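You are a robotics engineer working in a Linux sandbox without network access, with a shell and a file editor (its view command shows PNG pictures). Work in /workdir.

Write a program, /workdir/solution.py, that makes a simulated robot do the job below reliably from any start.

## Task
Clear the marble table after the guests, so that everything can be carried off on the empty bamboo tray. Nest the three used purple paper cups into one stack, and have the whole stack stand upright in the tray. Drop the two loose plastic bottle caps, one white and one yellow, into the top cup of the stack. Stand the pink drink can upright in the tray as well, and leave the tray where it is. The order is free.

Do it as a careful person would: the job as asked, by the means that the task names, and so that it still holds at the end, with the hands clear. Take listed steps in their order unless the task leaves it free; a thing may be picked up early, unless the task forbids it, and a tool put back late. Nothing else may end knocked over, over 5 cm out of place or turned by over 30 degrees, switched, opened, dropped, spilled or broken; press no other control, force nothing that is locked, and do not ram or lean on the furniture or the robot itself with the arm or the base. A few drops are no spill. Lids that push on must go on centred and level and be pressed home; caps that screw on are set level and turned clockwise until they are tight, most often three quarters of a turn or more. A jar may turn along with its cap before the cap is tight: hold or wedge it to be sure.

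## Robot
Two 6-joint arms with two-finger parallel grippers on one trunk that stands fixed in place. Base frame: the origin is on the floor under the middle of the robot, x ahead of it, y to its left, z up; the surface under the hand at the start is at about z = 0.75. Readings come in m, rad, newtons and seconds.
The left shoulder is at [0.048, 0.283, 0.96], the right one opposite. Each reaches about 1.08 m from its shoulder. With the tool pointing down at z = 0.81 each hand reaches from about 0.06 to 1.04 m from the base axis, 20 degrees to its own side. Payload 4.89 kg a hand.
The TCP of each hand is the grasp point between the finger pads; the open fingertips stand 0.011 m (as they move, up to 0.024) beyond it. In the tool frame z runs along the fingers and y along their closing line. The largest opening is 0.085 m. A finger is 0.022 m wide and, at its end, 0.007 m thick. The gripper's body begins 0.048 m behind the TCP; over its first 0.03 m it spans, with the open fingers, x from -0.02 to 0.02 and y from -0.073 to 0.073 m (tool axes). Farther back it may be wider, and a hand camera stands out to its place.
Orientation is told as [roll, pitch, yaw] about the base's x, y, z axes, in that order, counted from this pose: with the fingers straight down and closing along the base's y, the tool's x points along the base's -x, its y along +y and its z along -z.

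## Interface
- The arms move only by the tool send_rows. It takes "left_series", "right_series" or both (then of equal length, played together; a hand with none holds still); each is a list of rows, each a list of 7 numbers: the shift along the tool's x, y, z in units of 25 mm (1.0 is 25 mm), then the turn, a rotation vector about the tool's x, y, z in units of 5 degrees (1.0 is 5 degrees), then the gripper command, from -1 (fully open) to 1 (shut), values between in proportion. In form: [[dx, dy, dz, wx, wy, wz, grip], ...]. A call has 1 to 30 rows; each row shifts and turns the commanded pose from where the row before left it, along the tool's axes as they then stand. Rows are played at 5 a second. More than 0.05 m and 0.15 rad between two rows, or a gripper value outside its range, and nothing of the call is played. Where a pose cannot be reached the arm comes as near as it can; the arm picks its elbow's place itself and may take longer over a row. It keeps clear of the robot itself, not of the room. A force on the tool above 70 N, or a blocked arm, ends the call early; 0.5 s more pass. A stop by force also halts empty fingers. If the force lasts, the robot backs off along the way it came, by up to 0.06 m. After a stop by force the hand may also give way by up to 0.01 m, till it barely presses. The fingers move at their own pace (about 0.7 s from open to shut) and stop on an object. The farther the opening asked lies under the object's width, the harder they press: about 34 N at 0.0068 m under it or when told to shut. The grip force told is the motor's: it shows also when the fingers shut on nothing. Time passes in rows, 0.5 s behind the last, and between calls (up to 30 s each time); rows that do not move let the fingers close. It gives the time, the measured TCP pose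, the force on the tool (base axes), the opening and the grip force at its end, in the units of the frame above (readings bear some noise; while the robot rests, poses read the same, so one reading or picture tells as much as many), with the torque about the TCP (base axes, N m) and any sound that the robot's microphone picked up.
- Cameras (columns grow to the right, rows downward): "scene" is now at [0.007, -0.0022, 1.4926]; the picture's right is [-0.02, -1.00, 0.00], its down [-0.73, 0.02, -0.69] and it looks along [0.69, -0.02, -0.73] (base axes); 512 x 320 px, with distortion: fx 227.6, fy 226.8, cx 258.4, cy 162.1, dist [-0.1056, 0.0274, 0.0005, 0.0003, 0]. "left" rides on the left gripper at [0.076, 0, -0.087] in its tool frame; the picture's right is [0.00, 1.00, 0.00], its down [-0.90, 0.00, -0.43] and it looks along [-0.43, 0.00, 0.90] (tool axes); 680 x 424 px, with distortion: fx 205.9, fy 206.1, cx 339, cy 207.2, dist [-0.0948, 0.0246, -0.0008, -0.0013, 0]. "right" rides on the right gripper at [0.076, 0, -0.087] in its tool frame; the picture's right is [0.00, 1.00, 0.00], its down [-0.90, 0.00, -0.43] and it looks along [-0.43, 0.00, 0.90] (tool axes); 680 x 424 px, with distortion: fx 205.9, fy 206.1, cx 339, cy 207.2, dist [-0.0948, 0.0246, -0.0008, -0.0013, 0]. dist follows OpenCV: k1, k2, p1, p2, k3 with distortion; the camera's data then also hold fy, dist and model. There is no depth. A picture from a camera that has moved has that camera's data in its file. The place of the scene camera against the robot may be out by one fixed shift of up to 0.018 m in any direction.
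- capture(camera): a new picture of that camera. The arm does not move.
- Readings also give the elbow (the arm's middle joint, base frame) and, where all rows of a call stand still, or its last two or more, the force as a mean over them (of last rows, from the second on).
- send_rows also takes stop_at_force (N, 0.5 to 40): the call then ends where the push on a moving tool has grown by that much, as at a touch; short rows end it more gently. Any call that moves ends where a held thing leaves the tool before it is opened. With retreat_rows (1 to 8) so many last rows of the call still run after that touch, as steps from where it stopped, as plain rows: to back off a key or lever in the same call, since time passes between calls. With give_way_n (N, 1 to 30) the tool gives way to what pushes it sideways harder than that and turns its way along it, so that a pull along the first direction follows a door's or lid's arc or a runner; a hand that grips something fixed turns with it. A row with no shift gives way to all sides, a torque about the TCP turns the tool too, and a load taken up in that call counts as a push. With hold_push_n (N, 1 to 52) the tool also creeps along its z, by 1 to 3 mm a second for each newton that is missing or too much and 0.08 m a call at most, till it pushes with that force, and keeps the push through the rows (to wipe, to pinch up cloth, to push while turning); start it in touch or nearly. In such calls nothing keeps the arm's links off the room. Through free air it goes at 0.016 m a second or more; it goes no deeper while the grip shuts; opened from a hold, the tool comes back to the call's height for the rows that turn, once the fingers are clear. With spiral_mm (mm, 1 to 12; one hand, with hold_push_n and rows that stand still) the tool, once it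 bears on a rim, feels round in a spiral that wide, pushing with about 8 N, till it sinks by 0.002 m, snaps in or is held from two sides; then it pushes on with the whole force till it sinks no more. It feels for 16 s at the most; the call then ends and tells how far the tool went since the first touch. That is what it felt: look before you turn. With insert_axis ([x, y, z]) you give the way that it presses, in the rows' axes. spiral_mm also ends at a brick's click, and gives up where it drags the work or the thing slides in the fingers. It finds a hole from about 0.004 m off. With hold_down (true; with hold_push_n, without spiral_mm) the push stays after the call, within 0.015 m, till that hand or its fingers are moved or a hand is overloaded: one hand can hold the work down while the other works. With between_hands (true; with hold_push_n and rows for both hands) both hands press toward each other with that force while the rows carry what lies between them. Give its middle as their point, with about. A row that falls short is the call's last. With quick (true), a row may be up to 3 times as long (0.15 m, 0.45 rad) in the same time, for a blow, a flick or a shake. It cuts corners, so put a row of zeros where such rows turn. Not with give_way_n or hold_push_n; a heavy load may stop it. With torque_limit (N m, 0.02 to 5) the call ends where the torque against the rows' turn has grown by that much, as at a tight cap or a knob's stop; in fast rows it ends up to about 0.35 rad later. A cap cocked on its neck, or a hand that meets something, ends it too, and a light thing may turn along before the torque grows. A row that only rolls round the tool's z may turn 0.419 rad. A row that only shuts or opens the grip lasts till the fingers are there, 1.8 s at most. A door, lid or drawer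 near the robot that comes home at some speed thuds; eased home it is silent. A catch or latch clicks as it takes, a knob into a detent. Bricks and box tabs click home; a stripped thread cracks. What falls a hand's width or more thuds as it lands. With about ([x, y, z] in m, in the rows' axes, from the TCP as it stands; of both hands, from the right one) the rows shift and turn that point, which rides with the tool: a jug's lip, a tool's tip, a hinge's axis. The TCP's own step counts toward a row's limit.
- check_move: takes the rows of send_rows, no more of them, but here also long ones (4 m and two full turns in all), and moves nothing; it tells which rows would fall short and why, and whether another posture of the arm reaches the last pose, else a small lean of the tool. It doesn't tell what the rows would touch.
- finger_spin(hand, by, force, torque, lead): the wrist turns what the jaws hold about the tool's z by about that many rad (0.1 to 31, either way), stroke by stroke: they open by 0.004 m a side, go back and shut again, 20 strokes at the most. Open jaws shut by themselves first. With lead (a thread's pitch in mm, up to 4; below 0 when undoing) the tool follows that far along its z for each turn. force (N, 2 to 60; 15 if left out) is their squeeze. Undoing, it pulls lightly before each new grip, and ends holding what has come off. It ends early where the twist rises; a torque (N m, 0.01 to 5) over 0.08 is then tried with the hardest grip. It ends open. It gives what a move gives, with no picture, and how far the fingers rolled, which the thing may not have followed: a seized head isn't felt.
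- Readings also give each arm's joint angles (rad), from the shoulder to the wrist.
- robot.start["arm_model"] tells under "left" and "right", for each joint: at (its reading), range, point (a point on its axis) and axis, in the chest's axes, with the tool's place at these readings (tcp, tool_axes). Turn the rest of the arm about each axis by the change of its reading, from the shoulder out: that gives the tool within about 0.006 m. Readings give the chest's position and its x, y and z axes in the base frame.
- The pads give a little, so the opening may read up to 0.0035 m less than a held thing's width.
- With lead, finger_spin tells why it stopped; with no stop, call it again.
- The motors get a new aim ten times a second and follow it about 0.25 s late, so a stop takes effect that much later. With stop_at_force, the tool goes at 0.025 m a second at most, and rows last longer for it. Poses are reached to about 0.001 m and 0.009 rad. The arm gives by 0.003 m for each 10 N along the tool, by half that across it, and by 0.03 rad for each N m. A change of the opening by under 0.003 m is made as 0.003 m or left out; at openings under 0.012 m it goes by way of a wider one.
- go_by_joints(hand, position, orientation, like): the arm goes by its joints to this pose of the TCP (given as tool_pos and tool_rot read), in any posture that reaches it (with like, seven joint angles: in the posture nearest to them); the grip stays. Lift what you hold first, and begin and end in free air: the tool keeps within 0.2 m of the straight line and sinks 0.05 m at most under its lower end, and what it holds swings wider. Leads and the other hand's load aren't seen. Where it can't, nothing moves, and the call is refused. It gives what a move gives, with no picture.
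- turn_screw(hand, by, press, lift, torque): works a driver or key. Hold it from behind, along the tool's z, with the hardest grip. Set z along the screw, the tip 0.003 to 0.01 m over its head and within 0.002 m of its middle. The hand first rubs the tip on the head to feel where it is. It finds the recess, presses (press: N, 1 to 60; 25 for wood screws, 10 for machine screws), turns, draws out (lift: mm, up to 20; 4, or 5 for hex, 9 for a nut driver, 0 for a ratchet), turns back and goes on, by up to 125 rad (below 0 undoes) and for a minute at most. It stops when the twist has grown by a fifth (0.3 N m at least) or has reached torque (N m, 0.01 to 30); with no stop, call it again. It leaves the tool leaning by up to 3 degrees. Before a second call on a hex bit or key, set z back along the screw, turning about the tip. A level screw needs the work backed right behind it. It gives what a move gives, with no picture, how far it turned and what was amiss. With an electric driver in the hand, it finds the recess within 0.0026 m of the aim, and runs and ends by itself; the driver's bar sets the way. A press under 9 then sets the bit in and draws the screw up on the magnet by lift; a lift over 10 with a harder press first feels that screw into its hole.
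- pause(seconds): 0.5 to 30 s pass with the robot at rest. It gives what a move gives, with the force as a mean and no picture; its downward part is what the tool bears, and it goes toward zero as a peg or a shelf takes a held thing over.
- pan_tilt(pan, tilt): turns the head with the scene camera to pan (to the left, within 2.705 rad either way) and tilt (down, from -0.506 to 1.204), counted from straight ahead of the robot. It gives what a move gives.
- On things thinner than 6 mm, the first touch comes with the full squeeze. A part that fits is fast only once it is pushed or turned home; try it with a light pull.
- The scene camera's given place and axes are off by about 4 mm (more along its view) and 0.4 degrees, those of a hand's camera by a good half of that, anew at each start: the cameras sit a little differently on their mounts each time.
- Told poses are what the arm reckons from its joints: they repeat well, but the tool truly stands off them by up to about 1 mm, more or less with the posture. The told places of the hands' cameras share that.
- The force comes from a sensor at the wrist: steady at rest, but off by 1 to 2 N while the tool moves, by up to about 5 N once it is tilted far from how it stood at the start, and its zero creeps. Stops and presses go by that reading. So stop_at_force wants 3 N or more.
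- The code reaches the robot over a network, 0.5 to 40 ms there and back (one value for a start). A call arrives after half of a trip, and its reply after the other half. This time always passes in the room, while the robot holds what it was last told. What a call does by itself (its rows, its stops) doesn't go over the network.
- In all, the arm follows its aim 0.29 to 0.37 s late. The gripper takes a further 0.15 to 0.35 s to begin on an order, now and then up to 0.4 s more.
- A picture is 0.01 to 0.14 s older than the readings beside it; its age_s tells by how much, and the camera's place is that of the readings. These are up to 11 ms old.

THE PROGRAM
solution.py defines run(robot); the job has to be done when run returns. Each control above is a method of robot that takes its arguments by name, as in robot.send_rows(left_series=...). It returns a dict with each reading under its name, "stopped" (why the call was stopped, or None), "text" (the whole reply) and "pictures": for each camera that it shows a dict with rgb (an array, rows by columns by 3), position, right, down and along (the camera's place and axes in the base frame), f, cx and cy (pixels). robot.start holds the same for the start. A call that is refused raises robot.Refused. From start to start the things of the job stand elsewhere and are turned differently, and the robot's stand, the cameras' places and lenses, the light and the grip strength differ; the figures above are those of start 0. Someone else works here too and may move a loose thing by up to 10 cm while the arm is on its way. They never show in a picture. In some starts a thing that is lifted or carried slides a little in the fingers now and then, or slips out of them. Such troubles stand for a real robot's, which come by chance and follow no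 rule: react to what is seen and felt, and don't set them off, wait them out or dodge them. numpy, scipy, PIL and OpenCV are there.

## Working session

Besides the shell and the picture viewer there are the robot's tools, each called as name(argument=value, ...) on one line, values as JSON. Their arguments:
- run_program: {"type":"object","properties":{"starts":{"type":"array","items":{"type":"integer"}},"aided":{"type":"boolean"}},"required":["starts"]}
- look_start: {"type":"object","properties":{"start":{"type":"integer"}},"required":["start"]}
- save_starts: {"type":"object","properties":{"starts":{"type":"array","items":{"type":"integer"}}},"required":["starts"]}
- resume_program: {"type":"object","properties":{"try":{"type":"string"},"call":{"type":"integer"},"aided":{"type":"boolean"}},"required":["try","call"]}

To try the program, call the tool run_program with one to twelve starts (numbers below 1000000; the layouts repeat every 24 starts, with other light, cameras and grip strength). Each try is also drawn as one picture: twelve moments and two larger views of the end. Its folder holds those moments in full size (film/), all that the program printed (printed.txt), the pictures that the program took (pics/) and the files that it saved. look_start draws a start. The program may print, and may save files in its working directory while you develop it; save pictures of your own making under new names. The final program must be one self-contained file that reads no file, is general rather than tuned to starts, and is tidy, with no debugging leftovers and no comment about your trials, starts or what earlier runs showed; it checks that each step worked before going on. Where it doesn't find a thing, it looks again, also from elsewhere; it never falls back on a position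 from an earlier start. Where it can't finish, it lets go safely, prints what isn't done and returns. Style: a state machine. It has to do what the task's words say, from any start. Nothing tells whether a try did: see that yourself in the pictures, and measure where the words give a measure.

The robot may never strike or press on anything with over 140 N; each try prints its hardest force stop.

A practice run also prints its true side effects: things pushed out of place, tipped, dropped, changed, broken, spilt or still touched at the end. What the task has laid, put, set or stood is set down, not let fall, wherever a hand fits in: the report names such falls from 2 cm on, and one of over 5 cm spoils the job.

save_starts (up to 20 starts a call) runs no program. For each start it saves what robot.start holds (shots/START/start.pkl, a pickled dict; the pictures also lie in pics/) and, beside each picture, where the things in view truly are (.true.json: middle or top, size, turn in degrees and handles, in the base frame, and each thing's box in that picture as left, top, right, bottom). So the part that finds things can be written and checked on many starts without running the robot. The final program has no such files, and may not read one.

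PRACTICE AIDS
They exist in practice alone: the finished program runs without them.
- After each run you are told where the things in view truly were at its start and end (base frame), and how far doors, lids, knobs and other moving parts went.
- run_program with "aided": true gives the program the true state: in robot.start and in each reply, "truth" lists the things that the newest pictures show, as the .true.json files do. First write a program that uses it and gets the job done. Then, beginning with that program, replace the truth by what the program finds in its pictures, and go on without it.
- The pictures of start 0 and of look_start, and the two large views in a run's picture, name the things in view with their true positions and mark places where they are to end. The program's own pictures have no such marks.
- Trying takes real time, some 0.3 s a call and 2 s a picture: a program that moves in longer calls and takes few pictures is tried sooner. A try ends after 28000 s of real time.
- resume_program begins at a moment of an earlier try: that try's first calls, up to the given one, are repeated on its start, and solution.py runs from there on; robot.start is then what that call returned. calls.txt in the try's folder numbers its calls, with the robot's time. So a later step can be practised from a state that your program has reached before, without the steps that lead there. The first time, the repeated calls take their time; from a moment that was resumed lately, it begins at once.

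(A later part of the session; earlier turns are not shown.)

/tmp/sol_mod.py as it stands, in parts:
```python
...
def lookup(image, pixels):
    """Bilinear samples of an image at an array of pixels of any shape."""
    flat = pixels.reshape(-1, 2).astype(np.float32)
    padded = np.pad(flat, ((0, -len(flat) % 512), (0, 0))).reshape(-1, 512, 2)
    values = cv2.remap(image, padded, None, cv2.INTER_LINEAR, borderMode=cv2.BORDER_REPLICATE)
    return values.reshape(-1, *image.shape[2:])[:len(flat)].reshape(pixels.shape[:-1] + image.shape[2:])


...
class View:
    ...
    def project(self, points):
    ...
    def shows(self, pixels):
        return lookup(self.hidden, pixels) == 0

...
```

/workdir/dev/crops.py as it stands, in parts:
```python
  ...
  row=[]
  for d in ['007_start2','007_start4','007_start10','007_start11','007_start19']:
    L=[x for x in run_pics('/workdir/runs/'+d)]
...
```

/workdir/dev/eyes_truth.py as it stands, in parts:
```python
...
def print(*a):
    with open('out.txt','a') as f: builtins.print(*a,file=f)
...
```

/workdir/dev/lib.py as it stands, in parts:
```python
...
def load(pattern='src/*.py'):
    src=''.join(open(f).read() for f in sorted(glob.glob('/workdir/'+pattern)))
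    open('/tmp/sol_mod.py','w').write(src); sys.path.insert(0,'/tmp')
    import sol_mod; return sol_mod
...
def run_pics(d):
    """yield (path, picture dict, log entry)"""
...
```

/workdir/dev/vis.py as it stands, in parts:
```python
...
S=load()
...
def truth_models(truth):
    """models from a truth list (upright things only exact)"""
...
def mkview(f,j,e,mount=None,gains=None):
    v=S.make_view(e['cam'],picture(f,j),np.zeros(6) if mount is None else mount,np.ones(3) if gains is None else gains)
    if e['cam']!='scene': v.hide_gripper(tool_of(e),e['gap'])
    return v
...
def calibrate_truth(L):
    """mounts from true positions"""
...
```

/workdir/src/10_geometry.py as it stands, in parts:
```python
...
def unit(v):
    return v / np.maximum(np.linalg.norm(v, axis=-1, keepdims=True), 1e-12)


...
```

```bash
cd /workdir && cat src/50_outline.py
```

```text
# --------------------------------------------------------------------------- outlines

# Kinds of edge: weights on the step in red, green and blue from outside to inside, and on its size.
# They are scaled so that a clear edge answers with about 1 once the marble reads mid grey.
MARBLE_GREY = 90.0
LIGHT = np.array([1, 1, 1, 0]) / 110
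PURPLE = np.array([0.5, -1, 0.5, 0]) / 7
PINK = np.array([1, -1.5, 0.5, 0]) / 16
YELLOW = np.array([0.5, 0.5, -1, 0]) / 35
CHANGE = np.array([0, 0, 0, 1]) / 45

RIM_ROLL = 0.002
GOLD_BANDS = (0.1225, 0.1285)


@dataclass
class Outline:
    """Points where edges should be seen, the way out of the thing there, and the kind of edge."""
    points: np.ndarray
    outward: np.ndarray
    kinds: np.ndarray
    shown: np.ndarray

    @staticmethod
    def join(parts):
        spread = [(points, outward, np.broadcast_to(kind, (len(points), 4)), np.broadcast_to(shown, len(points)))
                  for points, outward, kind, shown in parts]
        return Outline(*map(np.concatenate, zip(*spread)))


class Circle:
    """A circle round a thing's axis, as seen from the eye."""

    def __init__(self, thing, level, radius, eye, count, taper=0.0):
        radial = ring(0, thing.axis, 1, count)
        self.points = thing.foot + level * thing.axis + radius * radial
        sight = unit(eye - self.points)
        self.above = sight @ thing.axis
        self.facing = dot(sight, radial) - taper * self.above
        self.upward = unit(cross(sight, cross(thing.axis, radial)))
        self.outward = -np.sign(self.above)[:, None] * self.upward


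def flanks(thing, levels, radii, eye, count):
    """The two lines where a conical wall turns away from the eye, and whether there are any."""
    taper = (radii[1] - radii[0]) / (levels[1] - levels[0])
    offset = eye - thing.foot
    along = offset @ thing.axis
    toward = offset - along * thing.axis
    cosine = (radii[0] + (along - levels[0]) * taper) / max(np.linalg.norm(toward), 1e-6)
    limited = np.clip(cosine, -1, 1)
    sides = np.repeat([[-1.0], [1.0]], count, axis=0)
    radial = limited * unit(toward) + sides * np.sqrt(1 - limited ** 2) * cross(thing.axis, unit(toward))
    points = (thing.foot + np.tile(np.linspace(*levels, count), 2)[:, None] * thing.axis
              + np.tile(np.linspace(*radii, count), 2)[:, None] * radial)
    return points, radial, abs(cosine) < 0.9


def cup_outline(cup, eye):
    def past_rims(points):
        clear = np.ones(len(points), bool)
        for level in (CUP_HEIGHT, cup.height):
            centre = cup.foot + level * cup.axis
            share = ((centre - points) @ cup.axis) / ((eye - points) @ cup.axis + 1e-9)
            crossing = points + share[:, None] * (eye - points)
            clear &= (share < 0) | (share > 1) | (np.linalg.norm(crossing - centre, axis=1) > CUP_RIM + 0.003)
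        return clear

    taper = (CUP_MOUTH - CUP_FOOT) / CUP_HEIGHT
    top = Circle(cup, cup.height - RIM_ROLL, CUP_RIM - RIM_ROLL, eye, 48)
    from_above = top.above > 0.08
    apart = (cup.count == 1) | (top.facing < 0.05) | (top.facing > 0.5)
    parts = [(top.points + RIM_ROLL * top.outward, top.outward, LIGHT, from_above & apart),
             (top.points + RIM_ROLL * top.upward, top.upward, LIGHT, (top.above < -0.08) & (top.facing > 0.15))]
    low = Circle(cup, CUP_HEIGHT - RIM_ROLL, CUP_RIM - RIM_ROLL, eye, 40)
    parts.append((low.points - RIM_ROLL * low.upward, -low.upward, LIGHT,
                  (low.facing > 0.15) & ((cup.count > 1) | ~from_above.any())))
    points, outward, shown = flanks(cup, (0.008, 0.14), np.array([0.008, 0.14]) * taper + CUP_FOOT, eye, 12)
    parts.append((points, outward, PURPLE, shown & past_rims(points)))
    foot = Circle(cup, 0.001, CUP_FOOT, eye, 20, taper)
    parts.append((foot.points, foot.outward, PURPLE, (foot.facing * foot.above > 0.03) & past_rims(foot.points)))
    close = np.linalg.norm(eye - cup.top) < 0.16
    for level, side in zip(GOLD_BANDS, (-1, 1)):
        band = Circle(cup, level, CUP_FOOT + level * taper, eye, 32, taper)
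        parts.append((band.points, side * band.upward, 2 * YELLOW, close & (band.facing > 0.45) & past_rims(band.points)))
    return Outline.join(parts)


def can_outline(can, eye):
    points, outward, shown = flanks(can, (0.012, 0.098), (CAN_RADIUS, CAN_RADIUS), eye, 12)
    foot = Circle(can, 0.006, CAN_RADIUS - 0.001, eye, 24)
    shoulder = Circle(can, 0.102, CAN_RADIUS - 0.0005, eye, 32)
    neck = Circle(can, 0.111, 0.028, eye, 32)
    return Outline.join([
        (points, outward, 0.6 * PINK + CHANGE, shown),
        (foot.points, foot.outward, PINK, foot.facing * foot.above > 0.05),
        (shoulder.points, shoulder.outward, PINK, (shoulder.above > 0.5) & (np.abs(shoulder.facing) < 0.35)),
        (neck.points, neck.upward, PINK, (neck.facing > -0.25 * neck.above ** 2) & (neck.above > -0.3))])


def cap_outline(cap, eye):
    top, foot = (Circle(cap, level, CAP_RADIUS, eye, 28) for level in (CAP_HEIGHT, 0.001))
    if cap.colour == "white":
        return Outline.join([(top.points, top.outward, 1.3 * LIGHT, True)])
    return Outline.join([(top.points, top.outward, YELLOW, top.facing < 0.1),
                         (foot.points, foot.outward, YELLOW, foot.facing > 0.1)])


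def tray_outline(tray):
    parts = []
    shares = np.linspace(-0.92, 0.92, 18)[:, None]
    half = np.r_[TRAY_INNER + TRAY_WALL, 0]
    for way in np.array([(1.0, 0, 0), (-1, 0, 0), (0, 1, 0), (0, -1, 0)]):
        points = apply(tray.frame, (way + shares * cross(UP, way)) * half + TRAY_TOP * UP)
        parts.append((points, np.tile(tray.frame[:3, :3] @ way, (len(points), 1)), 0.6 * YELLOW + 0.5 * LIGHT, True))
    return Outline.join(parts)


def outline_of(model, eye):
    if isinstance(model, Tray):
        return tray_outline(model)
    return {"cup": cup_outline, "can": can_outline, "cap": cap_outline}[model.kind](model, eye)


# --------------------------------------------------------------------------- pictures

def lookup(image, pixels):
    """Bilinear samples of an image at an array of pixels of any shape."""
    flat = pixels.reshape(-1, 2).astype(np.float32)
    padded = np.pad(flat, ((0, -len(flat) % 512), (0, 0))).reshape(-1, 512, 2)
    values = cv2.remap(image, padded, None, cv2.INTER_LINEAR, borderMode=cv2.BORDER_REPLICATE)
    return values.reshape(-1, *image.shape[2:])[:len(flat)].reshape(pixels.shape[:-1] + image.shape[2:])


@dataclass(eq=False)
class View:
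    """One picture with its camera. `mount` corrects the camera's told pose; `hidden` masks the gripper."""
    name: str
    rgb: np.ndarray
    told: np.ndarray
    focal: np.ndarray
    centre: np.ndarray
    dist: np.ndarray
    hidden: np.ndarray
    mount: np.ndarray

    def __post_init__(self):
        self.camera = self.told @ pose(self.mount[:3], Rotation.from_rotvec(self.mount[3:]).as_matrix())
        self.eye = self.camera[:3, 3]

    def project(self, points):
        local = (points - self.eye) @ self.camera[:3, :3]
        x, y = np.moveaxis(np.clip(local[..., :2] / np.maximum(local[..., 2:], 1e-3), -3, 3), -1, 0)
        k1, k2, p1, p2, k3 = self.dist
        r2 = x * x + y * y
        gain = 1 + r2 * (k1 + r2 * (k2 + r2 * k3))
        return self.centre + self.focal * np.stack([x * gain + 2 * p1 * x * y + p2 * (r2 + 2 * x * x),
                                                    y * gain + p1 * (r2 + 2 * y * y) + 2 * p2 * x * y], -1)

    def shows(self, pixels):
        return lookup(self.hidden, pixels) == 0

    def hide_gripper(self, tool, gap):
        tip, half = fingertip(gap), gap / 2
        pad = itertools.product((-0.011, 0.011), (half, half + 0.008), (tip, tip - 0.04))
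        links = [*itertools.product((-0.016, 0.016), (half, half + 0.016), (tip - 0.038,)),
                 *itertools.product((-0.016, 0.016), (half + 0.03,), (tip - 0.045,)),
                 *itertools.product((-0.02, 0.02), (0.005, 0.072), (-0.076,))]
        palm = [*itertools.product((-0.025, 0.025), (-0.03, 0.03), (-0.048,)),
                *itertools.product((-0.03, 0.035), (-0.04, 0.04), (-0.076,))]
        for corners, side in itertools.product((list(pad), links, palm), (-1, 1)):
            pixels = self.project(apply(tool, np.array(corners) * (1, side, 1)))
            hull = cv2.convexHull(np.round(pixels).astype(np.int32))
            cv2.fillConvexPoly(self.hidden, hull, 255)
            cv2.polylines(self.hidden, [hull], True, 255, 13)


def make_view(name, picture, mount, gains):
    axes = Rotation.from_matrix(np.stack([picture[key] for key in ("right", "down", "along")], -1)).as_matrix()
    rgb = cv2.GaussianBlur(np.asarray(picture["rgb"], np.float32), (0, 0), 0.6) * np.float32(gains)
    hidden = np.pad(np.zeros(np.array(rgb.shape[:2]) - 6, np.uint8), 3, constant_values=255)
    return View(name, rgb, pose(picture["position"], axes), np.array([picture["f"], picture.get("fy", picture["f"])]),
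                np.array([picture["cx"], picture["cy"]]), np.array(picture.get("dist", np.zeros(5))), hidden, mount)


# --------------------------------------------------------------------------- fitting outlines to pictures

def edge_answer(view, pixels, step, kinds):
    change = lookup(view.rgb, pixels - step) - lookup(view.rgb, pixels + step)
    return dot(change, kinds[..., :3]) + kinds[..., 3] * np.linalg.norm(change, axis=-1)


def visible(model, view, blockers=()):
    """The outline, and which of its points the view shows past the gripper and other things."""
    outline = outline_of(model, view.eye)
    shown = outline.shown & view.shows(view.project(outline.points))
    rays = outline.points[:, None] + unit(view.eye - outline.points)[:, None] * np.arange(0.006, 0.4, 0.012)[:, None]
    for blocker in blockers:
        shown &= blocker.distance(rays).min(1) > 0.002
    return outline, shown


class Edges:
    """The best edge in the picture near each visible point of an outline."""

    def __init__(self, model, view, reach, blockers=()):
        outline, self.shown = visible(model, view, blockers)
        points, kinds = outline.points[self.shown], outline.kinds[self.shown]
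        pixels = view.project(points)
        away = view.project(points + 0.001 * outline.outward[self.shown]) - pixels
        self.normals = unit(away)
        self.reach = np.clip(reach * view.focal[0] / np.linalg.norm(points - view.eye, axis=1), 2.0, 40.0)
        shares = np.linspace(-1, 1, 41)
        line = pixels[:, None] + (self.reach[:, None] * shares)[..., None] * self.normals[:, None]
        step = np.maximum(self.reach / 20, 1.2)[:, None, None] * self.normals[:, None]
        answers = edge_answer(view, line, step, kinds[:, None]) * view.shows(line) if len(line) else np.zeros((0, 41))
        best = np.argmax(np.sqrt(np.maximum(answers, 0)) * (1 - 0.3 * shares ** 2), axis=1)
        self.strength = np.clip(answers[np.arange(len(best)), best], 0, 1) * (np.abs(shares[best]) < 1)
        self.miss = shares[best]
        self.found = pixels + (self.reach * self.miss)[:, None] * self.normals

    def residuals(self, model, view):
        pixels = view.project(outline_of(model, view.eye).points[self.shown])
        return dot(pixels - self.found, self.normals)


def fit(build, spread, reaches, blockers=lambda index: ()):
    """Parameters, each about zero with the given spread, for which the (model, view) pairs of `build` agree best."""
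    spread = np.asarray(spread, float)
    values = np.zeros(len(spread))
    for reach in reaches:
        pairs = build(values * spread)
        edges = [Edges(model, view, reach, blockers(i)) for i, (model, view) in enumerate(pairs)]
        used = [i for i, edge in enumerate(edges) if edge.shown.any()]
        if not used:
            break

        def residuals(candidate):
            trial = build(candidate * spread)
            return np.concatenate([edges[i].residuals(*trial[i]) for i in used])

        base = residuals(values)
        slopes = np.stack([(residuals(values + nudge) - base) / 0.01 for nudge in 0.01 * np.eye(len(values))], 1)
        strength, width = (np.concatenate([getattr(edges[i], key) for i in used]) for key in ("strength", "reach"))
        change = np.zeros(len(values))
        for tolerance in (1.0, 0.5, 0.3, 0.25):
            weights = 0.3 * strength ** 2 / (1 + ((base + slopes @ change) / (tolerance * width)) ** 2) ** 2
            change = -np.linalg.solve(slopes.T * weights @ slopes + np.eye(len(values)), slopes.T * weights @ base + values)
        values = values + change
    return values * spread


def support(model, views, blockers=(), reach=0.004):
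    """The share of the visible outline that has a clear edge close by; little to see counts against it."""
    edges = [Edges(model, view, reach, blockers) for view in views]
    votes = np.concatenate([edge.strength * (1 - edge.miss ** 2) for edge in edges])
    return votes.sum() / (len(votes) + 4)


def scan(models, views, reach, step, width):
    """Slide the models over the table and return them at their best places, the best first."""
    offsets = np.arange(-reach, reach + 1e-9, step)
    shifts = np.array(list(itertools.product(offsets, offsets, [0.0])))
    ranked = []
    for model in models:
        total, seen = np.zeros(len(shifts)), np.full(len(shifts), 10.0)
        for view in views:
            outline = outline_of(model, view.eye)
            points, outward, kinds = (part[outline.shown][::2] for part in (outline.points, outline.outward, outline.kinds))
            if len(points):
                pixels = view.project(points + shifts[:, None])
                away = view.project(points + width * outward) - view.project(points)
                shown = view.shows(pixels)
                answers = edge_answer(view, pixels, away + 0.7 * unit(away), kinds)
                total += np.sum(np.clip(answers, -0.3, 1) * shown, axis=1)
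                seen += shown.sum(1)
        best = np.argmax(total / seen)
        ranked.append((total[best] / seen[best], nudged(model, shifts[best])))
    return [model for _, model in sorted(ranked, key=lambda entry: -entry[0])]


def nudged(model, shift, spin=0.0):
    """The model shifted over the table and turned about the vertical through its middle."""
    if isinstance(model, Tray):
        return Tray(model.centre + shift[:2], model.yaw + spin)
    cosine, sine = np.cos(spin), np.sin(spin)
    axis = np.array([[cosine, -sine, 0], [sine, cosine, 0], [0, 0, 1]]) @ model.axis
    return replace(model, foot=model.middle + (shift[0], shift[1], 0) - model.height / 2 * axis, axis=axis)


def settle(model, views, blockers=(), reaches=(0.008, 0.005, 0.003, 0.003)):
    """Fit something that rests on the table or the tray."""
    nested = getattr(model, "count", 1) > 1

    def resting(values):
        moved = nudged(model, values, values[2])
        return replace(moved, extra=model.extra + values[3]) if nested else moved

    spread = (0.02, 0.02, 0.2, 0.003)[:3 + nested]
    return resting(fit(lambda values: list(itertools.product([resting(values)], views)), spread, reaches,
                       lambda index: blockers))
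```

```bash
cd /workdir && cat dev/lib.py dev/vis.py dev/eyes_truth.py dev/job_draft.py dev/t_v1.py
```

```text
import glob,pickle,json,sys,os
def load(pattern='src/*.py'):
    src=''.join(open(f).read() for f in sorted(glob.glob('/workdir/'+pattern)))
    open('/tmp/sol_mod.py','w').write(src); sys.path.insert(0,'/tmp')
    import sol_mod; return sol_mod
def start(s): return pickle.load(open(f'/workdir/shots/{s}/start.pkl','rb'))
def truth(s):
    T={}
    for c in ['scene','left','right']:
        for t in json.load(open(f'/workdir/shots/{s}/pics/000_{c}.true.json'))['things']:
            T[(t['name'],tuple(t.get('centre',t.get('top'))))]=t
    return list(T.values())
import numpy as np, cv2
def run_pics(d):
    """yield (path, picture dict, log entry)"""
    log=json.load(open(d+'/log.json'))
    fs=[f for f in sorted(glob.glob(d+'/pics/*.png'),key=lambda f:int(os.path.basename(f).split('_')[0])) if not os.path.basename(f).startswith('000')]
    i=0
    for e in log:
        while i<len(fs):
            f=fs[i]; i+=1
            j=json.load(open(f[:-4]+'.json'))
            if f.endswith(e['cam']+'.png') and np.allclose(j['position'],e['pos'],atol=2e-4):
                yield f,j,e; break
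def picture(f,j=None):
    j=dict(j or json.load(open(f[:-4]+'.json'))); j['rgb']=cv2.imread(f)[:,:,::-1].copy()
    for k in ('position','right','down','along','dist'): j[k]=np.array(j[k],float)
    return j
def proj(p,X):
    q=(X-p['position'])@np.array([p['right'],p['down'],p['along']]).T
    x,y=q[...,0]/q[...,2],q[...,1]/q[...,2]; r=x*x+y*y; k1,k2,p1,p2,_=p['dist']; g=1+k1*r+k2*r*r
    return np.stack([p['f']*(x*g+2*p1*x*y+p2*(r+2*x*x))+p['cx'],p['fy']*(y*g+p1*(r+2*y*y)+2*p2*x*y)+p['cy']],-1)
from lib import *
S=load()
from dataclasses import replace
def truth_models(truth):
    """models from a truth list (upright things only exact)"""
    out=[]; cups=[]
    for t in truth:
        if t['name']=='bamboo tray' and 'top' in t: out.append(S.Tray(np.array(t['top'][:2]),np.radians(t['yaw'])))
        if 'centre' not in t or t['name'] not in ('used paper cup','lid','drink can'): continue
        k={'used paper cup':'cup','lid':'cap','drink can':'can'}[t['name']]
        th=S.Thing(k,np.array(t['centre'],float)); th.foot[2]-=th.height/2-0.0005; th.tilt=t['tilt']
        if k=='cap': th.colour='white' if th.foot[1]<-0.12 else 'yellow'
        (cups if k=='cup' else out).append(th)
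    st=[]
    for c in sorted(cups,key=lambda c:c.foot[2]):
        for s in st:
            if np.linalg.norm(s.foot[:2]-c.foot[:2])<0.02 and c.foot[2]-s.foot[2]<0.04: s.extra=c.foot[2]-s.foot[2]; break
        else: st.append(c)
    return st+out
def tool_of(e): return S.pose(e['tp'],S.Rotation.from_euler('xyz',e['tr']).as_matrix()@S.TOOL_DOWN)
def gains_of(view):
    g=np.array(list(S.itertools.product(np.arange(0.5,0.9,0.02),np.arange(-0.1,0.36,0.02),[0.75])))
    px=view.project(g); return S.MARBLE_GREY/np.median(S.lookup(view.rgb,px)[view.shows(px)],0)
def mkview(f,j,e,mount=None,gains=None):
    v=S.make_view(e['cam'],picture(f,j),np.zeros(6) if mount is None else mount,np.ones(3) if gains is None else gains)
    if e['cam']!='scene': v.hide_gripper(tool_of(e),e['gap'])
    return v
def draw(view,models,scale=2,reach=0.003,box=None,mask=True):
    im=np.clip(view.rgb,0,255).astype(np.uint8).copy()
    if mask: im[cv2.Canny(view.hidden,50,100)>0]=(0,120,255)
    im=cv2.resize(im,None,fx=scale,fy=scale,interpolation=cv2.INTER_CUBIC)
    for m in models:
        bl=[o for o in models if o is not m and isinstance(o,S.Thing)]
        E=S.Edges(m,view,reach,bl); px=view.project(S.outline_of(m,view.eye).points[E.shown])
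        for p,s in zip(px,E.strength*(1-E.miss**2)):
            cv2.circle(im,tuple(np.round(((p+0.5)*scale-0.5)*16).astype(int)),20,(int(255*(1-s)),int(255*s),0),-1,cv2.LINE_AA,4)
    return im[:,:,::-1]
def crop(view,models,m,size=340,rad=None,reach=0.003):
    c=m.middle if isinstance(m,S.Thing) else np.array([*m.centre,0.76])
    o=S.outline_of(m,view.eye); px=np.clip(view.project(o.points),0,np.array(view.rgb.shape[1::-1])); lo,hi=px.min(0),px.max(0); u=(lo+hi)/2; r=max(hi-lo)/2*1.15+6
    sc=min(size/(2*r),8); im=draw(view,models,sc,reach)
    return cv2.resize(cv2.getRectSubPix(np.ascontiguousarray(im),(int(2*r*sc),int(2*r*sc)),tuple((u+0.5)*sc)),(size,size))
def sheet(ims,n,path='/workdir/v/a.png'):
    ims=list(ims)
    while len(ims)%n: ims.append(np.zeros_like(ims[0]))
    cv2.imwrite(path,np.vstack([np.hstack(ims[i:i+n]) for i in range(0,len(ims),n)]))
def calibrate_truth(L):
    """mounts from true positions"""
    mounts={}; gains={}
    first=[x for x in L[:12] if x[2]['tag'] in('calib','survey')]
    allm=truth_models({(t['name'],tuple(t.get('centre',t.get('top')))):t for x in first for t in x[2]['truth']}.values())
    for c in ('left','right','scene'):
        vs=[mkview(*x) for x in first if x[2]['cam']==c]
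        gains[c]=np.median([gains_of(v) for v in vs],0)
        vs=[mkview(*x,gains=gains[c]) for x in first if x[2]['cam']==c]
        ms=[m for m in allm if isinstance(m,S.Thing) and m.kind!='can']
        sp=[0.003]*3+[0.005]*3 if c!='scene' else [0.012]*3+[0.008]*3
        def build(x):
            vv=[replace(v,mount=x) for v in vs]; return [(m,v) for m in ms for v in vv]
        mounts[c]=S.fit(build,sp,(0.02 if c=='scene' else 0.008,0.008,0.005,0.003,0.003))
    return mounts,gains

import json,builtins
def print(*a):
    with open('out.txt','a') as f: builtins.print(*a,file=f)
@dataclass
class World:
    cups: list
    can: Thing
    caps: list
    tray: Tray

    @property
    def obstacles(self):
        return [*self.cups, *self.caps, self.can, self.tray]

class Eyes:
    def __init__(self, robot, readings):
        self.robot=robot; self.log=[]; self.readings=readings; self.n=0; self.prev={}
    def take(self,c,tag):
        r=self.robot.capture(camera=c); self.truth=r['truth']
        rd=self.readings
        self.log.append(dict(cam=c,tag=tag,truth=r['truth'],t=rd['t'],pos=[float(x) for x in r['pictures'][c]['position']],gap=rd.get(c+'_finger_gap'),tp=rd.get(c+'_tool_pos'),tr=rd.get(c+'_tool_rot')))
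        json.dump(self.log,open('log.json','w'))
        return [t for t in r['truth'] if 'centre' in t and t['name'] in ('used paper cup','lid','drink can')]
    def thing(self,t):
        k={'used paper cup':'cup','lid':'cap','drink can':'can'}[t['name']]
        th=Thing(k,np.array(t['centre'],float)); th.foot[2]-=th.height/2; th.tilt=t['tilt']
        return th
    def calibrate(self,hands,visit):
        for hand in hands:
            for heading in (-0.9,0.9):
                visit(hand,pose((0.62,-hand.arm.side*0.1,1.1),tool_axes(heading)))
                self.take(hand.name,'calib')
    def survey(self):
        T={}
        for c in ('left','right','scene'):
            for t in self.take(c,'survey'): T[t['name'],tuple(np.round(t['centre'],2))]=t
            for t in self.truth:
                if t['name']=='bamboo tray' and 'top' in t: self.tray=Tray(np.array(t['top'][:2]),np.radians(t['yaw']))
        th=[self.thing(t) for t in T.values()]
        print('  survey',[(t.kind,np.round(t.foot,3).tolist(),t.tilt) for t in th])
        if any(t.tilt>20 and t.kind!='cap' for t in th): raise RuntimeError('tipped')
        cups=[]
        for c in sorted([t for t in th if t.kind=='cup'],key=lambda c:c.foot[2]):
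            for s in cups:
                if np.linalg.norm(s.foot[:2]-c.foot[:2])<0.03: s.count+=1; break
            else: cups.append(c)
        caps=[t for t in th if t.kind=='cap' and t.foot[2]>0.7 and all(np.linalg.norm(s.foot[:2]-t.foot[:2])>0.04 for s in cups)]
        return World(cups,[t for t in th if t.kind=='can'][0],caps,self.tray)
    def refind(self,hand,thing,tag='refind'):
        c=[self.thing(t) for t in self.take(hand.name,tag+'_'+thing.kind)]
        c=[t for t in c if t.kind==thing.kind]
        if not c: return None
        b=min(c,key=lambda t:np.linalg.norm(t.foot-thing.foot)); d=b.foot-thing.foot
        if np.linalg.norm(d)>0.003 or b.tilt>2: print('  EVENT',tag,thing.kind,np.round(d,3),b.tilt,'t',self.readings['t'])
        if np.linalg.norm(d)>0.03: return None
        return replace(thing,foot=b.foot)
    def in_hand(self,hand,thing): return self.refind(hand,thing,'held')
    def look_into(self,hand,stack): self.take(hand.name,'into')
    def refind_tray(self,camera,tray):
        self.take(camera,'tray')
        for t in self.truth:
            if t['name']=='bamboo tray' and 'top' in t:
                if np.linalg.norm(t['top'][:2]-tray.centre)>0.003: print('  EVENT tray',t)
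                return Tray(np.array(t['top'][:2]),np.radians(t['yaw']))
        return tray

class Job:
    def __init__(self, robot):
        self.robot = robot
        self.readings = dict(robot.start)
        self.hands = [Hand(robot, name, self.readings) for name in HANDS]
        self.eyes = Eyes(robot, self.readings)
        self.world = None
        self.setbacks = 0
        self.random = np.random.default_rng(0)

    def luck(self, count):
        return self.random.normal(0, 0.001 * min(self.setbacks, 5), count)

    @property
    def obstacles(self):
        return self.world.obstacles if self.world else []

    def rest_pose(self, hand):
        return pose((0.40, -hand.arm.side * 0.52, 1.22), tool_axes(hand.arm.side * 0.6))

    def survey_pose(self, hand):
        return pose((0.56, -hand.arm.side * 0.26, 1.2), tool_axes(hand.arm.side * 0.25, 0.1))

    def travel(self, hand, goal, flipped=False):
        if hand.flipped != flipped:
            place = (0.66, -hand.arm.side * 0.32, 1.2)
            stations = {False: pose(place, tool_axes(0, 0.3)), True: pose(place, tool_axes(0, 1.3) @ turn(UP, np.pi))}
            self.travel(hand, stations[hand.flipped], hand.flipped)
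            hand.go_by_joints(stations[flipped], flipped)
        if max(separation(hand.aim, goal)) > 0.002:
            hand.move(*free_route(hand, goal, self.obstacles), speed=0.22)

    def visit(self, hand, goal, flipped=False):
        for other in others(self.hands, hand):
            self.travel(other, self.rest_pose(other))
        self.travel(hand, goal, flipped)

    def run(self):
        state = self.begin
        while state:
            try:
                state = state()
            except Setback as setback:
                print("  SETBACK", setback, self.readings['t'], self.readings['text'][-200:])
                for h in self.hands: self.eyes.take(h.name,'setback')
                print('   ', [(t['name'],t['centre'],t['tilt']) for t in self.eyes.take('scene','setback')], [h.pose[:3,3] for h in self.hands], [h.gap for h in self.hands])
                self.setbacks += 1
                state = self.recover if self.setbacks < 6 else None

    def begin(self):
        self.readings.update(self.robot.pan_tilt(pan=0.05, tilt=0.8))
        self.eyes.calibrate(self.hands, self.visit)
        return self.survey

    def recover(self):
        for hand in self.hands:
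            hand.set_gap(min(hand.gap+0.02,FULL_GAP))
            if hand.aim[2,3]<1.1: hand.move(shifted(hand.aim@pose((0,0,-0.06)),0.05*UP))
        return self.survey

    def survey(self):
        for hand in self.hands:
            hand.opening = FULL_GAP
        for hand in sorted(self.hands, key=lambda hand: hand.arm.side * hand.aim[1, 3], reverse=True):
            self.travel(hand, self.survey_pose(hand))
        try: self.world = world = self.eyes.survey()
        except RuntimeError as e:
            print('  STOP',e); return None
        if len(world.cups) > 1:
            return self.nest
        if world.caps:
            return self.drop_cap
        if world.tray.inside(world.can.foot) < 0.02:
            return self.carry_can
        if world.tray.inside(world.cups[0].foot) < 0.02:
            return self.carry_stack
        print('  DONE')
        return None

    def plan(self, thing, grips, goals):
        plan = plan_move(self.hands, thing, grips, goals, self.obstacles, self.luck)
        if not plan:
            raise Setback(f"no way to move the {thing.kind}")
        return plan

    def nest(self):
        cups = self.world.cups
        stack = max(cups, key=lambda cup: cup.count - abs(cup.foot[1]))
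        cup = min(others(cups, stack), key=lambda cup: np.linalg.norm(cup.foot - stack.foot))
        self.transfer(self.plan(cup, rim_grips(), [nest_goal(stack)]))
        return self.survey

    def drop_cap(self):
        plan=self.plan(self.world.caps[0], cap_grips(), drop_goals(self.world.cups[0]))
        self.transfer(plan)
        s=self.world.cups[0]
        goal=pose(s.top+0.1*UP+tool_axes(plan.hand.arm.bearing(s.top),0.3)@(-0.076,0,0.087),tool_axes(plan.hand.arm.bearing(s.top),0.3))
        goal=shifted(goal,0.06*UP)
        if plan.hand.arm.solve(goal)[1]>0.005:
            self.travel(plan.hand,goal); self.eyes.look_into(plan.hand,s)
        return self.survey

    def look_at_tray(self):
        tray=self.world.tray; hand=self.hands[0]
        c=np.array([*tray.centre,TABLE_Z]); b=hand.arm.bearing(c)
        goal=pose(c+0.33*UP-0.24*np.array([np.cos(b),np.sin(b),0]),tool_axes(b,0.45))
        self.visit(hand,goal); self.world.tray=self.eyes.refind_tray(hand.name,tray)

    def carry_can(self):
        self.look_at_tray()
        world = self.world
        goals = leave_room(tray_goals(world.can, world.tray, self.obstacles), self.hands, world.cups[0], world.tray, self.obstacles)
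        self.transfer(self.plan(world.can, can_grips(), goals))
        return self.survey

    def carry_stack(self):
        self.look_at_tray()
        stack = self.world.cups[0]
        self.transfer(self.plan(stack, side_grips(), tray_goals(stack, self.world.tray, self.obstacles)))
        return self.survey

    def transfer(self, plan):
        hand, grip, thing, goal = plan.hand, plan.grip, plan.thing, plan.goal
        print(f"{self.readings['t']} move {thing.kind}x{thing.count} at {thing.foot} by {hand.name} score {plan.score:.3f}")
        rest = others(self.obstacles, thing)
        hand.opening = grip.opening
        before = lambda: frames(thing, plan.spin) @ pose(grip.back) @ grip.hold
        self.visit(hand, shifted(before(), 0.08 * UP), grip.flipped)
        for _ in range(2):
            thing = self.eyes.refind(hand, thing)
            if thing is None: raise Setback("moved")
            hand.move(before(), speed=0.12)
        held = frames(thing, plan.spin)
        hand.move(held @ grip.hold, speed=0.06)
        hand.set_gap(max(grip.width - 0.012, 0))
        print('  gap', hand.gap, hand.read('grasp_force'), self.readings['t'])
        if abs(hand.gap - grip.width) > 0.004: raise Setback("missed")
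        held = shifted(held, 0.025 * UP)
        hand.move(held @ grip.hold, speed=0.06)
        seen = self.eyes.in_hand(hand, replace(thing, foot=held[:3, 3]))
        found = plan_release(hand.arm, grip, replace(thing, foot=held[:3, 3]), held, [goal], rest)
        if not found: raise Setback("no route")
        _, last, route, _ = found
        for leg in route:
            hand.move(leg, speed=0.12)
            seen = self.eyes.in_hand(hand, replace(thing, foot=(hand.aim@np.linalg.inv(grip.hold))[:3, 3]))
            print('   leg',np.round(hand.aim[:3,3],3),hand.gap,self.readings['t'])
        if goal.into:
            if self.eyes.refind(hand, goal.into, 'target') is None: raise Setback('target moved')
        if thing.kind == 'cap':
            hand.move(last @ grip.hold, speed=0.08)
        else:
            hand.move(shifted(last, 0.012 * UP) @ grip.hold, speed=0.08)
            self.eyes.in_hand(hand, replace(thing, foot=(hand.aim@np.linalg.inv(grip.hold))[:3, 3]))
            hand.feel(shifted(last, (0 if goal.into else -0.002) * UP) @ grip.hold, force=4)
        hand.set_gap(grip.opening)
        hand.move(hand.aim @ np.linalg.inv(grip.hold) @ pose(grip.back) @ grip.hold, speed=0.1)
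        w=self.world
        if goal.into: 
            w.cups=others(w.cups,plan.thing); w.caps=others(w.caps,plan.thing); goal.into.count+= thing.kind=='cup'
        else: plan.thing.foot=goal.thing.foot


def run(robot):
    Job(robot).run()
from vis import *
import time
np.set_printoptions(precision=1,suppress=True,linewidth=150)
L=list(run_pics('/workdir/runs/007_start3')); t0=time.time()
mounts,gains=calibrate_truth(L); print(time.time()-t0,{k:v*1000 for k,v in mounts.items()},gains)
D={os.path.basename(x[0])[:3]:x for x in L}
ims=[]
for n,kind in (('026','cup'),('079','cup'),('086','cup'),('195','cup'),('207','cup'),('017','can'),('161','can'),('163','can'),('171','can'),('094','cap'),('128','cap'),('157','tray')):
    x=D[n]; c=x[2]['cam']; v=mkview(*x,mounts[c],gains[c]); ms=truth_models(x[2]['truth'])
    m=min([m for m in ms if getattr(m,'kind','tray')==kind],key=lambda m:np.linalg.norm(getattr(m,'top',np.zeros(3))-np.array(x[2]['tp'])))
    ims.append(crop(v,ms,m)); print(n,kind,round(S.support(m,[v]),2))
sheet(ims,4)
```

```bash
cd /workdir/dev && python t_v1.py && ls ../runs/007_start3/pics | grep png | tr '\n' ' ' && python - <<'E'
import json
L=json.load(open('/workdir/runs/007_start3/log.json'))
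print(L[4]['truth'])
E
```

```text
0.8739774227142334 {'left': array([ 0.8, -1.7,  3.6, -0.7, -2.1, -1.5]), 'right': array([-0.1,  0.2,  0.3, -0.9, -5.7, -0.1]), 'scene': array([ 0.5,  9.2, -9. , -6. ,  0.3, -3.1])} {'left': array([1.1, 1. , 1. ], dtype=float32), 'right': array([0.8, 0.8, 0.8], dtype=float32), 'scene': array([1. , 1. , 0.9], dtype=float32)}
026 cup 0.81
079 cup 0.54
086 cup 0.9
195 cup 0.6
207 cup 0.45
017 can 0.85
161 can 0.74
163 can 0.72
171 can 0.52
094 cap 0.79
128 cap 0.81
157 tray 0.92
000_left.png 000_right.png 000_scene.png 005_left.png 007_left.png 011_right.png 014_right.png 017_left.png 018_right.png 020_scene.png 023_right.png 026_right.png 032_right.png 034_right.png 036_right.png 039_right.png 041_right.png 042_right.png 045_right.png 052_left.png 053_right.png 054_scene.png 057_left.png 060_left.png 066_left.png 068_left.png 071_left.png 073_left.png 075_left.png 076_left.png 079_left.png 086_left.png 087_right.png 088_scene.png 092_right.png 094_right.png 100_right.png 102_right.png 104_right.png 107_right.png 109_right.png 110_right.png 116_right.png 120_left.png 121_right.png 122_scene.png 125_right.png 128_right.png 133_right.png 135_right.png 138_right.png 140_right.png 142_right.png 143_right.png 149_right.png 152_left.png 153_right.png 154_scene.png 157_left.png 161_right.png 163_right.png 169_right.png 171_right.png 173_right.png 176_right.png 183_left.png 184_right.png 185_scene.png 188_left.png 193_left.png 195_left.png 201_left.png 203_left.png 205_left.png 207_left.png 209_left.png 219_left.png 220_right.png 221_scene.png [{'name': 'used paper cup', 'centre': [0.694, 0.217, 0.827], 'size': [0.093, 0.093, 0.155], 'yaw': -68.0, 'tilt': 0, 'foot_top_z': [0.75, 0.905]}, {'name': 'cup near', 'top': [0.656, -0.196, 0.759], 'size':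 [0.041, 0.041], 'yaw': 72.0}, {'name': 'used paper cup', 'centre': [0.591, -0.338, 0.827], 'size': [0.093, 0.093, 0.155], 'yaw': -152.0, 'tilt': 0, 'foot_top_z': [0.75, 0.905]}, {'name': 'cup far', 'top': [0.694, 0.217, 0.759], 'size': [0.041, 0.041], 'yaw': -68.0}, {'name': 'used paper cup', 'centre': [0.656, -0.196, 0.827], 'size': [0.093, 0.093, 0.155], 'yaw': 72.0, 'tilt': 0, 'foot_top_z': [0.75, 0.905]}, {'name': 'bamboo tray', 'top': [0.965, 0.105, 0.756], 'size': [0.252, 0.172], 'yaw': 50.0}, {'name': 'lid', 'centre': [0.496, -0.35, 0.757], 'size': [0.041, 0.041, 0.015], 'yaw': -90.0, 'tilt': 0, 'foot_top_z': [0.75, 0.765]}, {'name': 'cup right', 'top': [0.591, -0.338, 0.759], 'size': [0.041, 0.041], 'yaw': -152.0}, {'name': 'lid', 'centre': [0.516, 0.09, 0.757], 'size': [0.041, 0.041, 0.015], 'yaw': -90.0, 'tilt': 0, 'foot_top_z': [0.75, 0.765]}, {'name': 'drink can', 'centre': [0.508, 0.248, 0.807], 'size': [0.066, 0.066, 0.115], 'yaw': 51.0, 'tilt': 0, 'foot_top_z': [0.75, 0.865]}]
```

View /workdir/v/a.png

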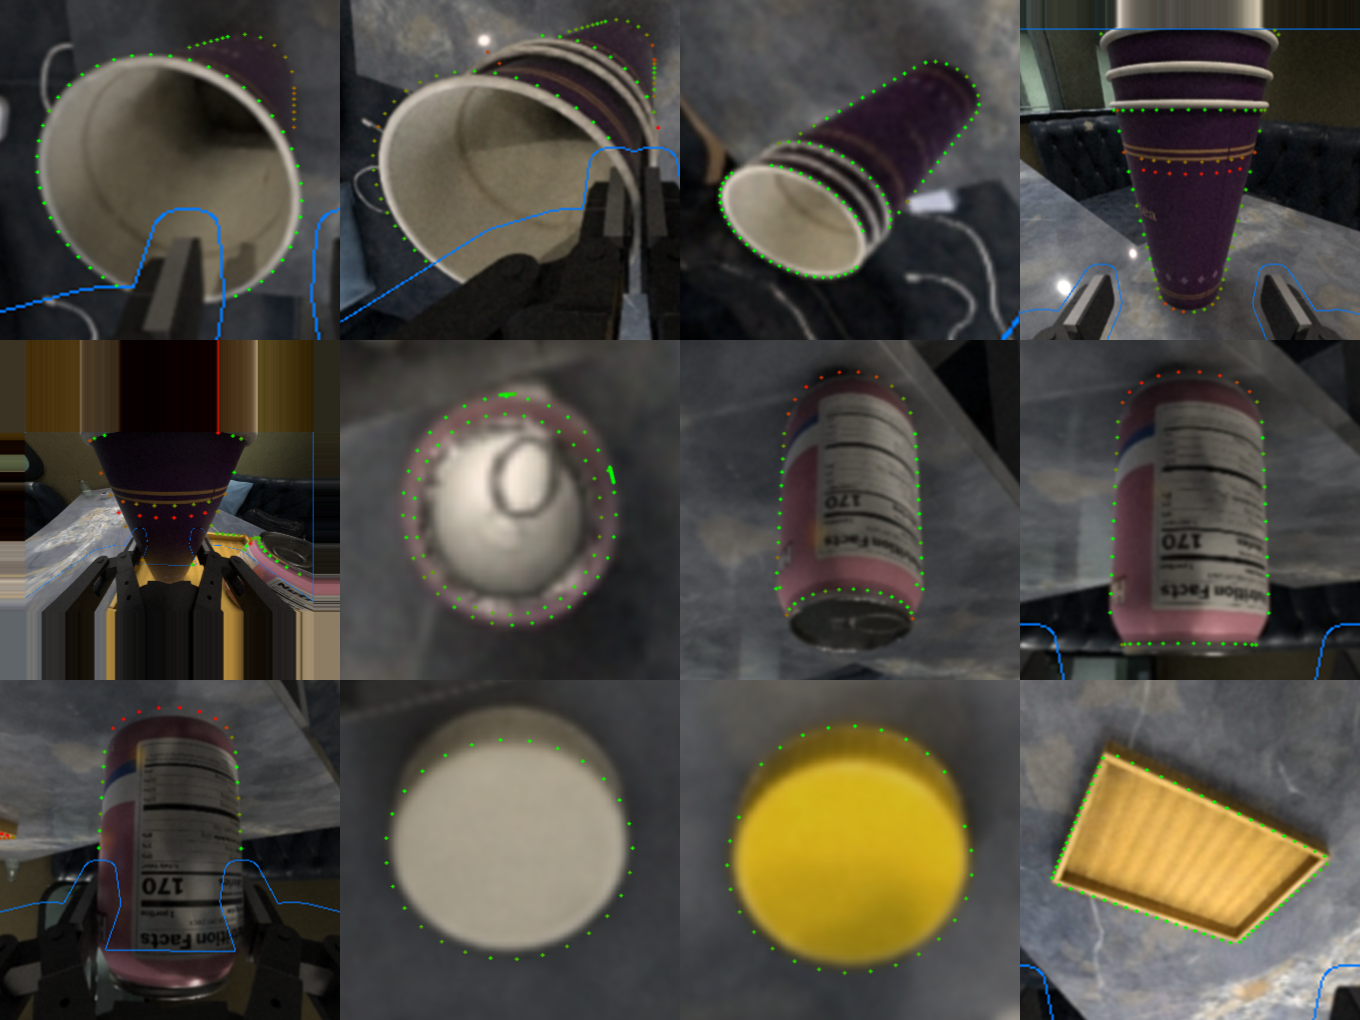

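View /workdir/start0/pics/000_scene.png

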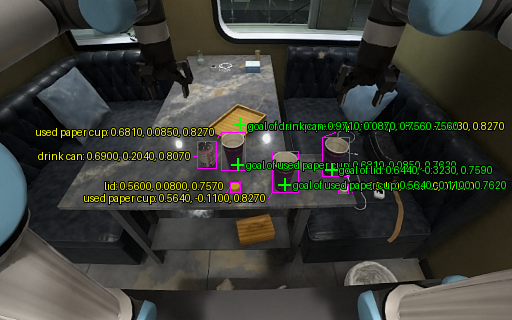

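```bash
cd /workdir/dev && cat > t_dims.py <<'E'
from vis import *
import matplotlib; 
E
cat > t_dims.py <<'E'
from vis import *
np.set_printoptions(precision=1,suppress=True,linewidth=170)
# unwrap surfaces: colour profile against level for cup / can from close pictures with true poses
prof={'cup':[], 'can':[]}
for r in ('007_start3','007_start2','007_start4','007_start11','007_start19'):
    L=list(run_pics('/workdir/runs/'+r)); mounts,gains=calibrate_truth(L)
    for x in L:
        c=x[2]['cam']
        if c=='scene' or not x[2]['tag'].startswith(('refind','held')): continue
        v=mkview(*x,mounts[c],gains[c]); ms=truth_models(x[2]['truth'])
        kind=x[2]['tag'].split('_')[1]
        if kind=='cap': continue
        m=min([m for m in ms if getattr(m,'kind','tray')==kind],key=lambda m:np.linalg.norm(m.middle-np.array(x[2]['tp'])))
        if kind=='cup' and m.count<3 or m.tilt>1: continue
        t=S.unit((v.eye-m.foot)*(1,1,0))
        lv=np.arange(-0.01,0.2 if kind=='cup' else 0.125,0.00025)
        rad=(0.03+lv*(0.014/0.155)) if kind=='cup' else 0.033+0*lv
        p=m.foot+lv[:,None]*S.UP+rad[:,None]*t
        px=v.project(p); col=S.lookup(v.rgb,px)*v.shows(px)[:,None]
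        prof[kind].append(col)
ims=[]
for k,P in prof.items():
    im=np.clip(np.array(P)*2,0,255).astype(np.uint8).repeat(6,0)
    im=cv2.resize(im,(im.shape[1]*3//2,im.shape[0]),interpolation=cv2.INTER_NEAREST)
    im=np.pad(im,((20,0),(0,1260-im.shape[1]),(0,0)))
    for mm in range(0,200,10):
        u=int((mm+10)*6); cv2.line(im,(u,12),(u,24),(255,255,255)); cv2.putText(im,str(mm),(u-8,10),0,0.35,(255,255,255))
    ims.append(im)
cv2.imwrite('/workdir/v/a.png',np.vstack(ims)[:,:,::-1])
E
python t_dims.py
```

```text
Traceback (most recent call last):
  File "/workdir/dev/t_dims.py", line 25, in <module>
    im=np.pad(im,((20,0),(0,1260-im.shape[1]),(0,0)))
ValueError: index can't contain negative values
```

View /workdir/v/a.png

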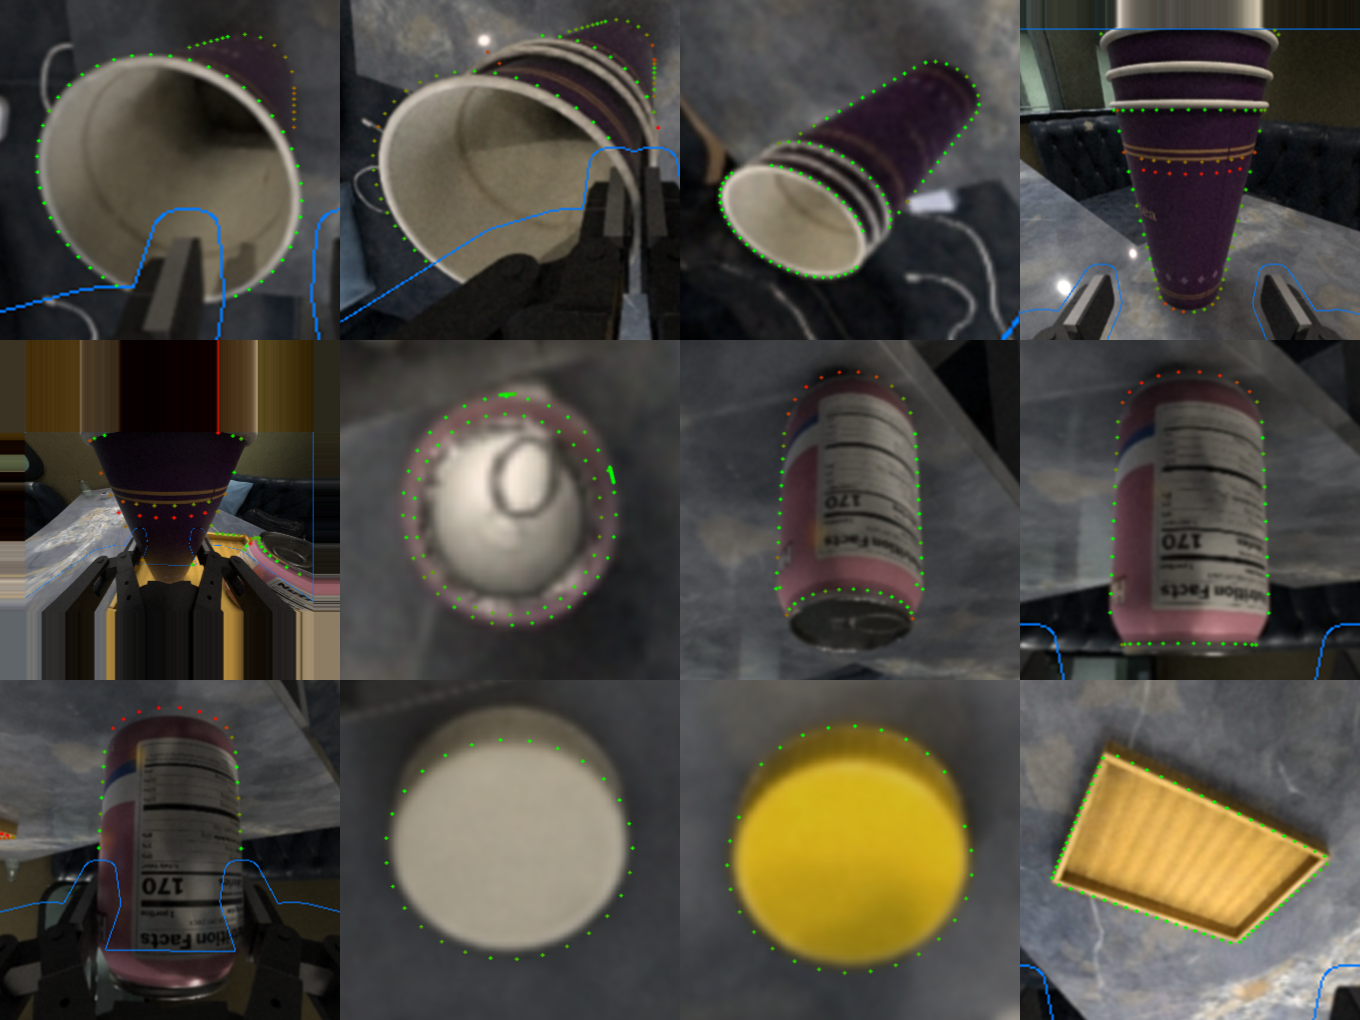

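```bash
cd /workdir/dev && sed -i 's/1260-im/1300-im/' t_dims.py && python t_dims.py
```

```text
(no output)
```

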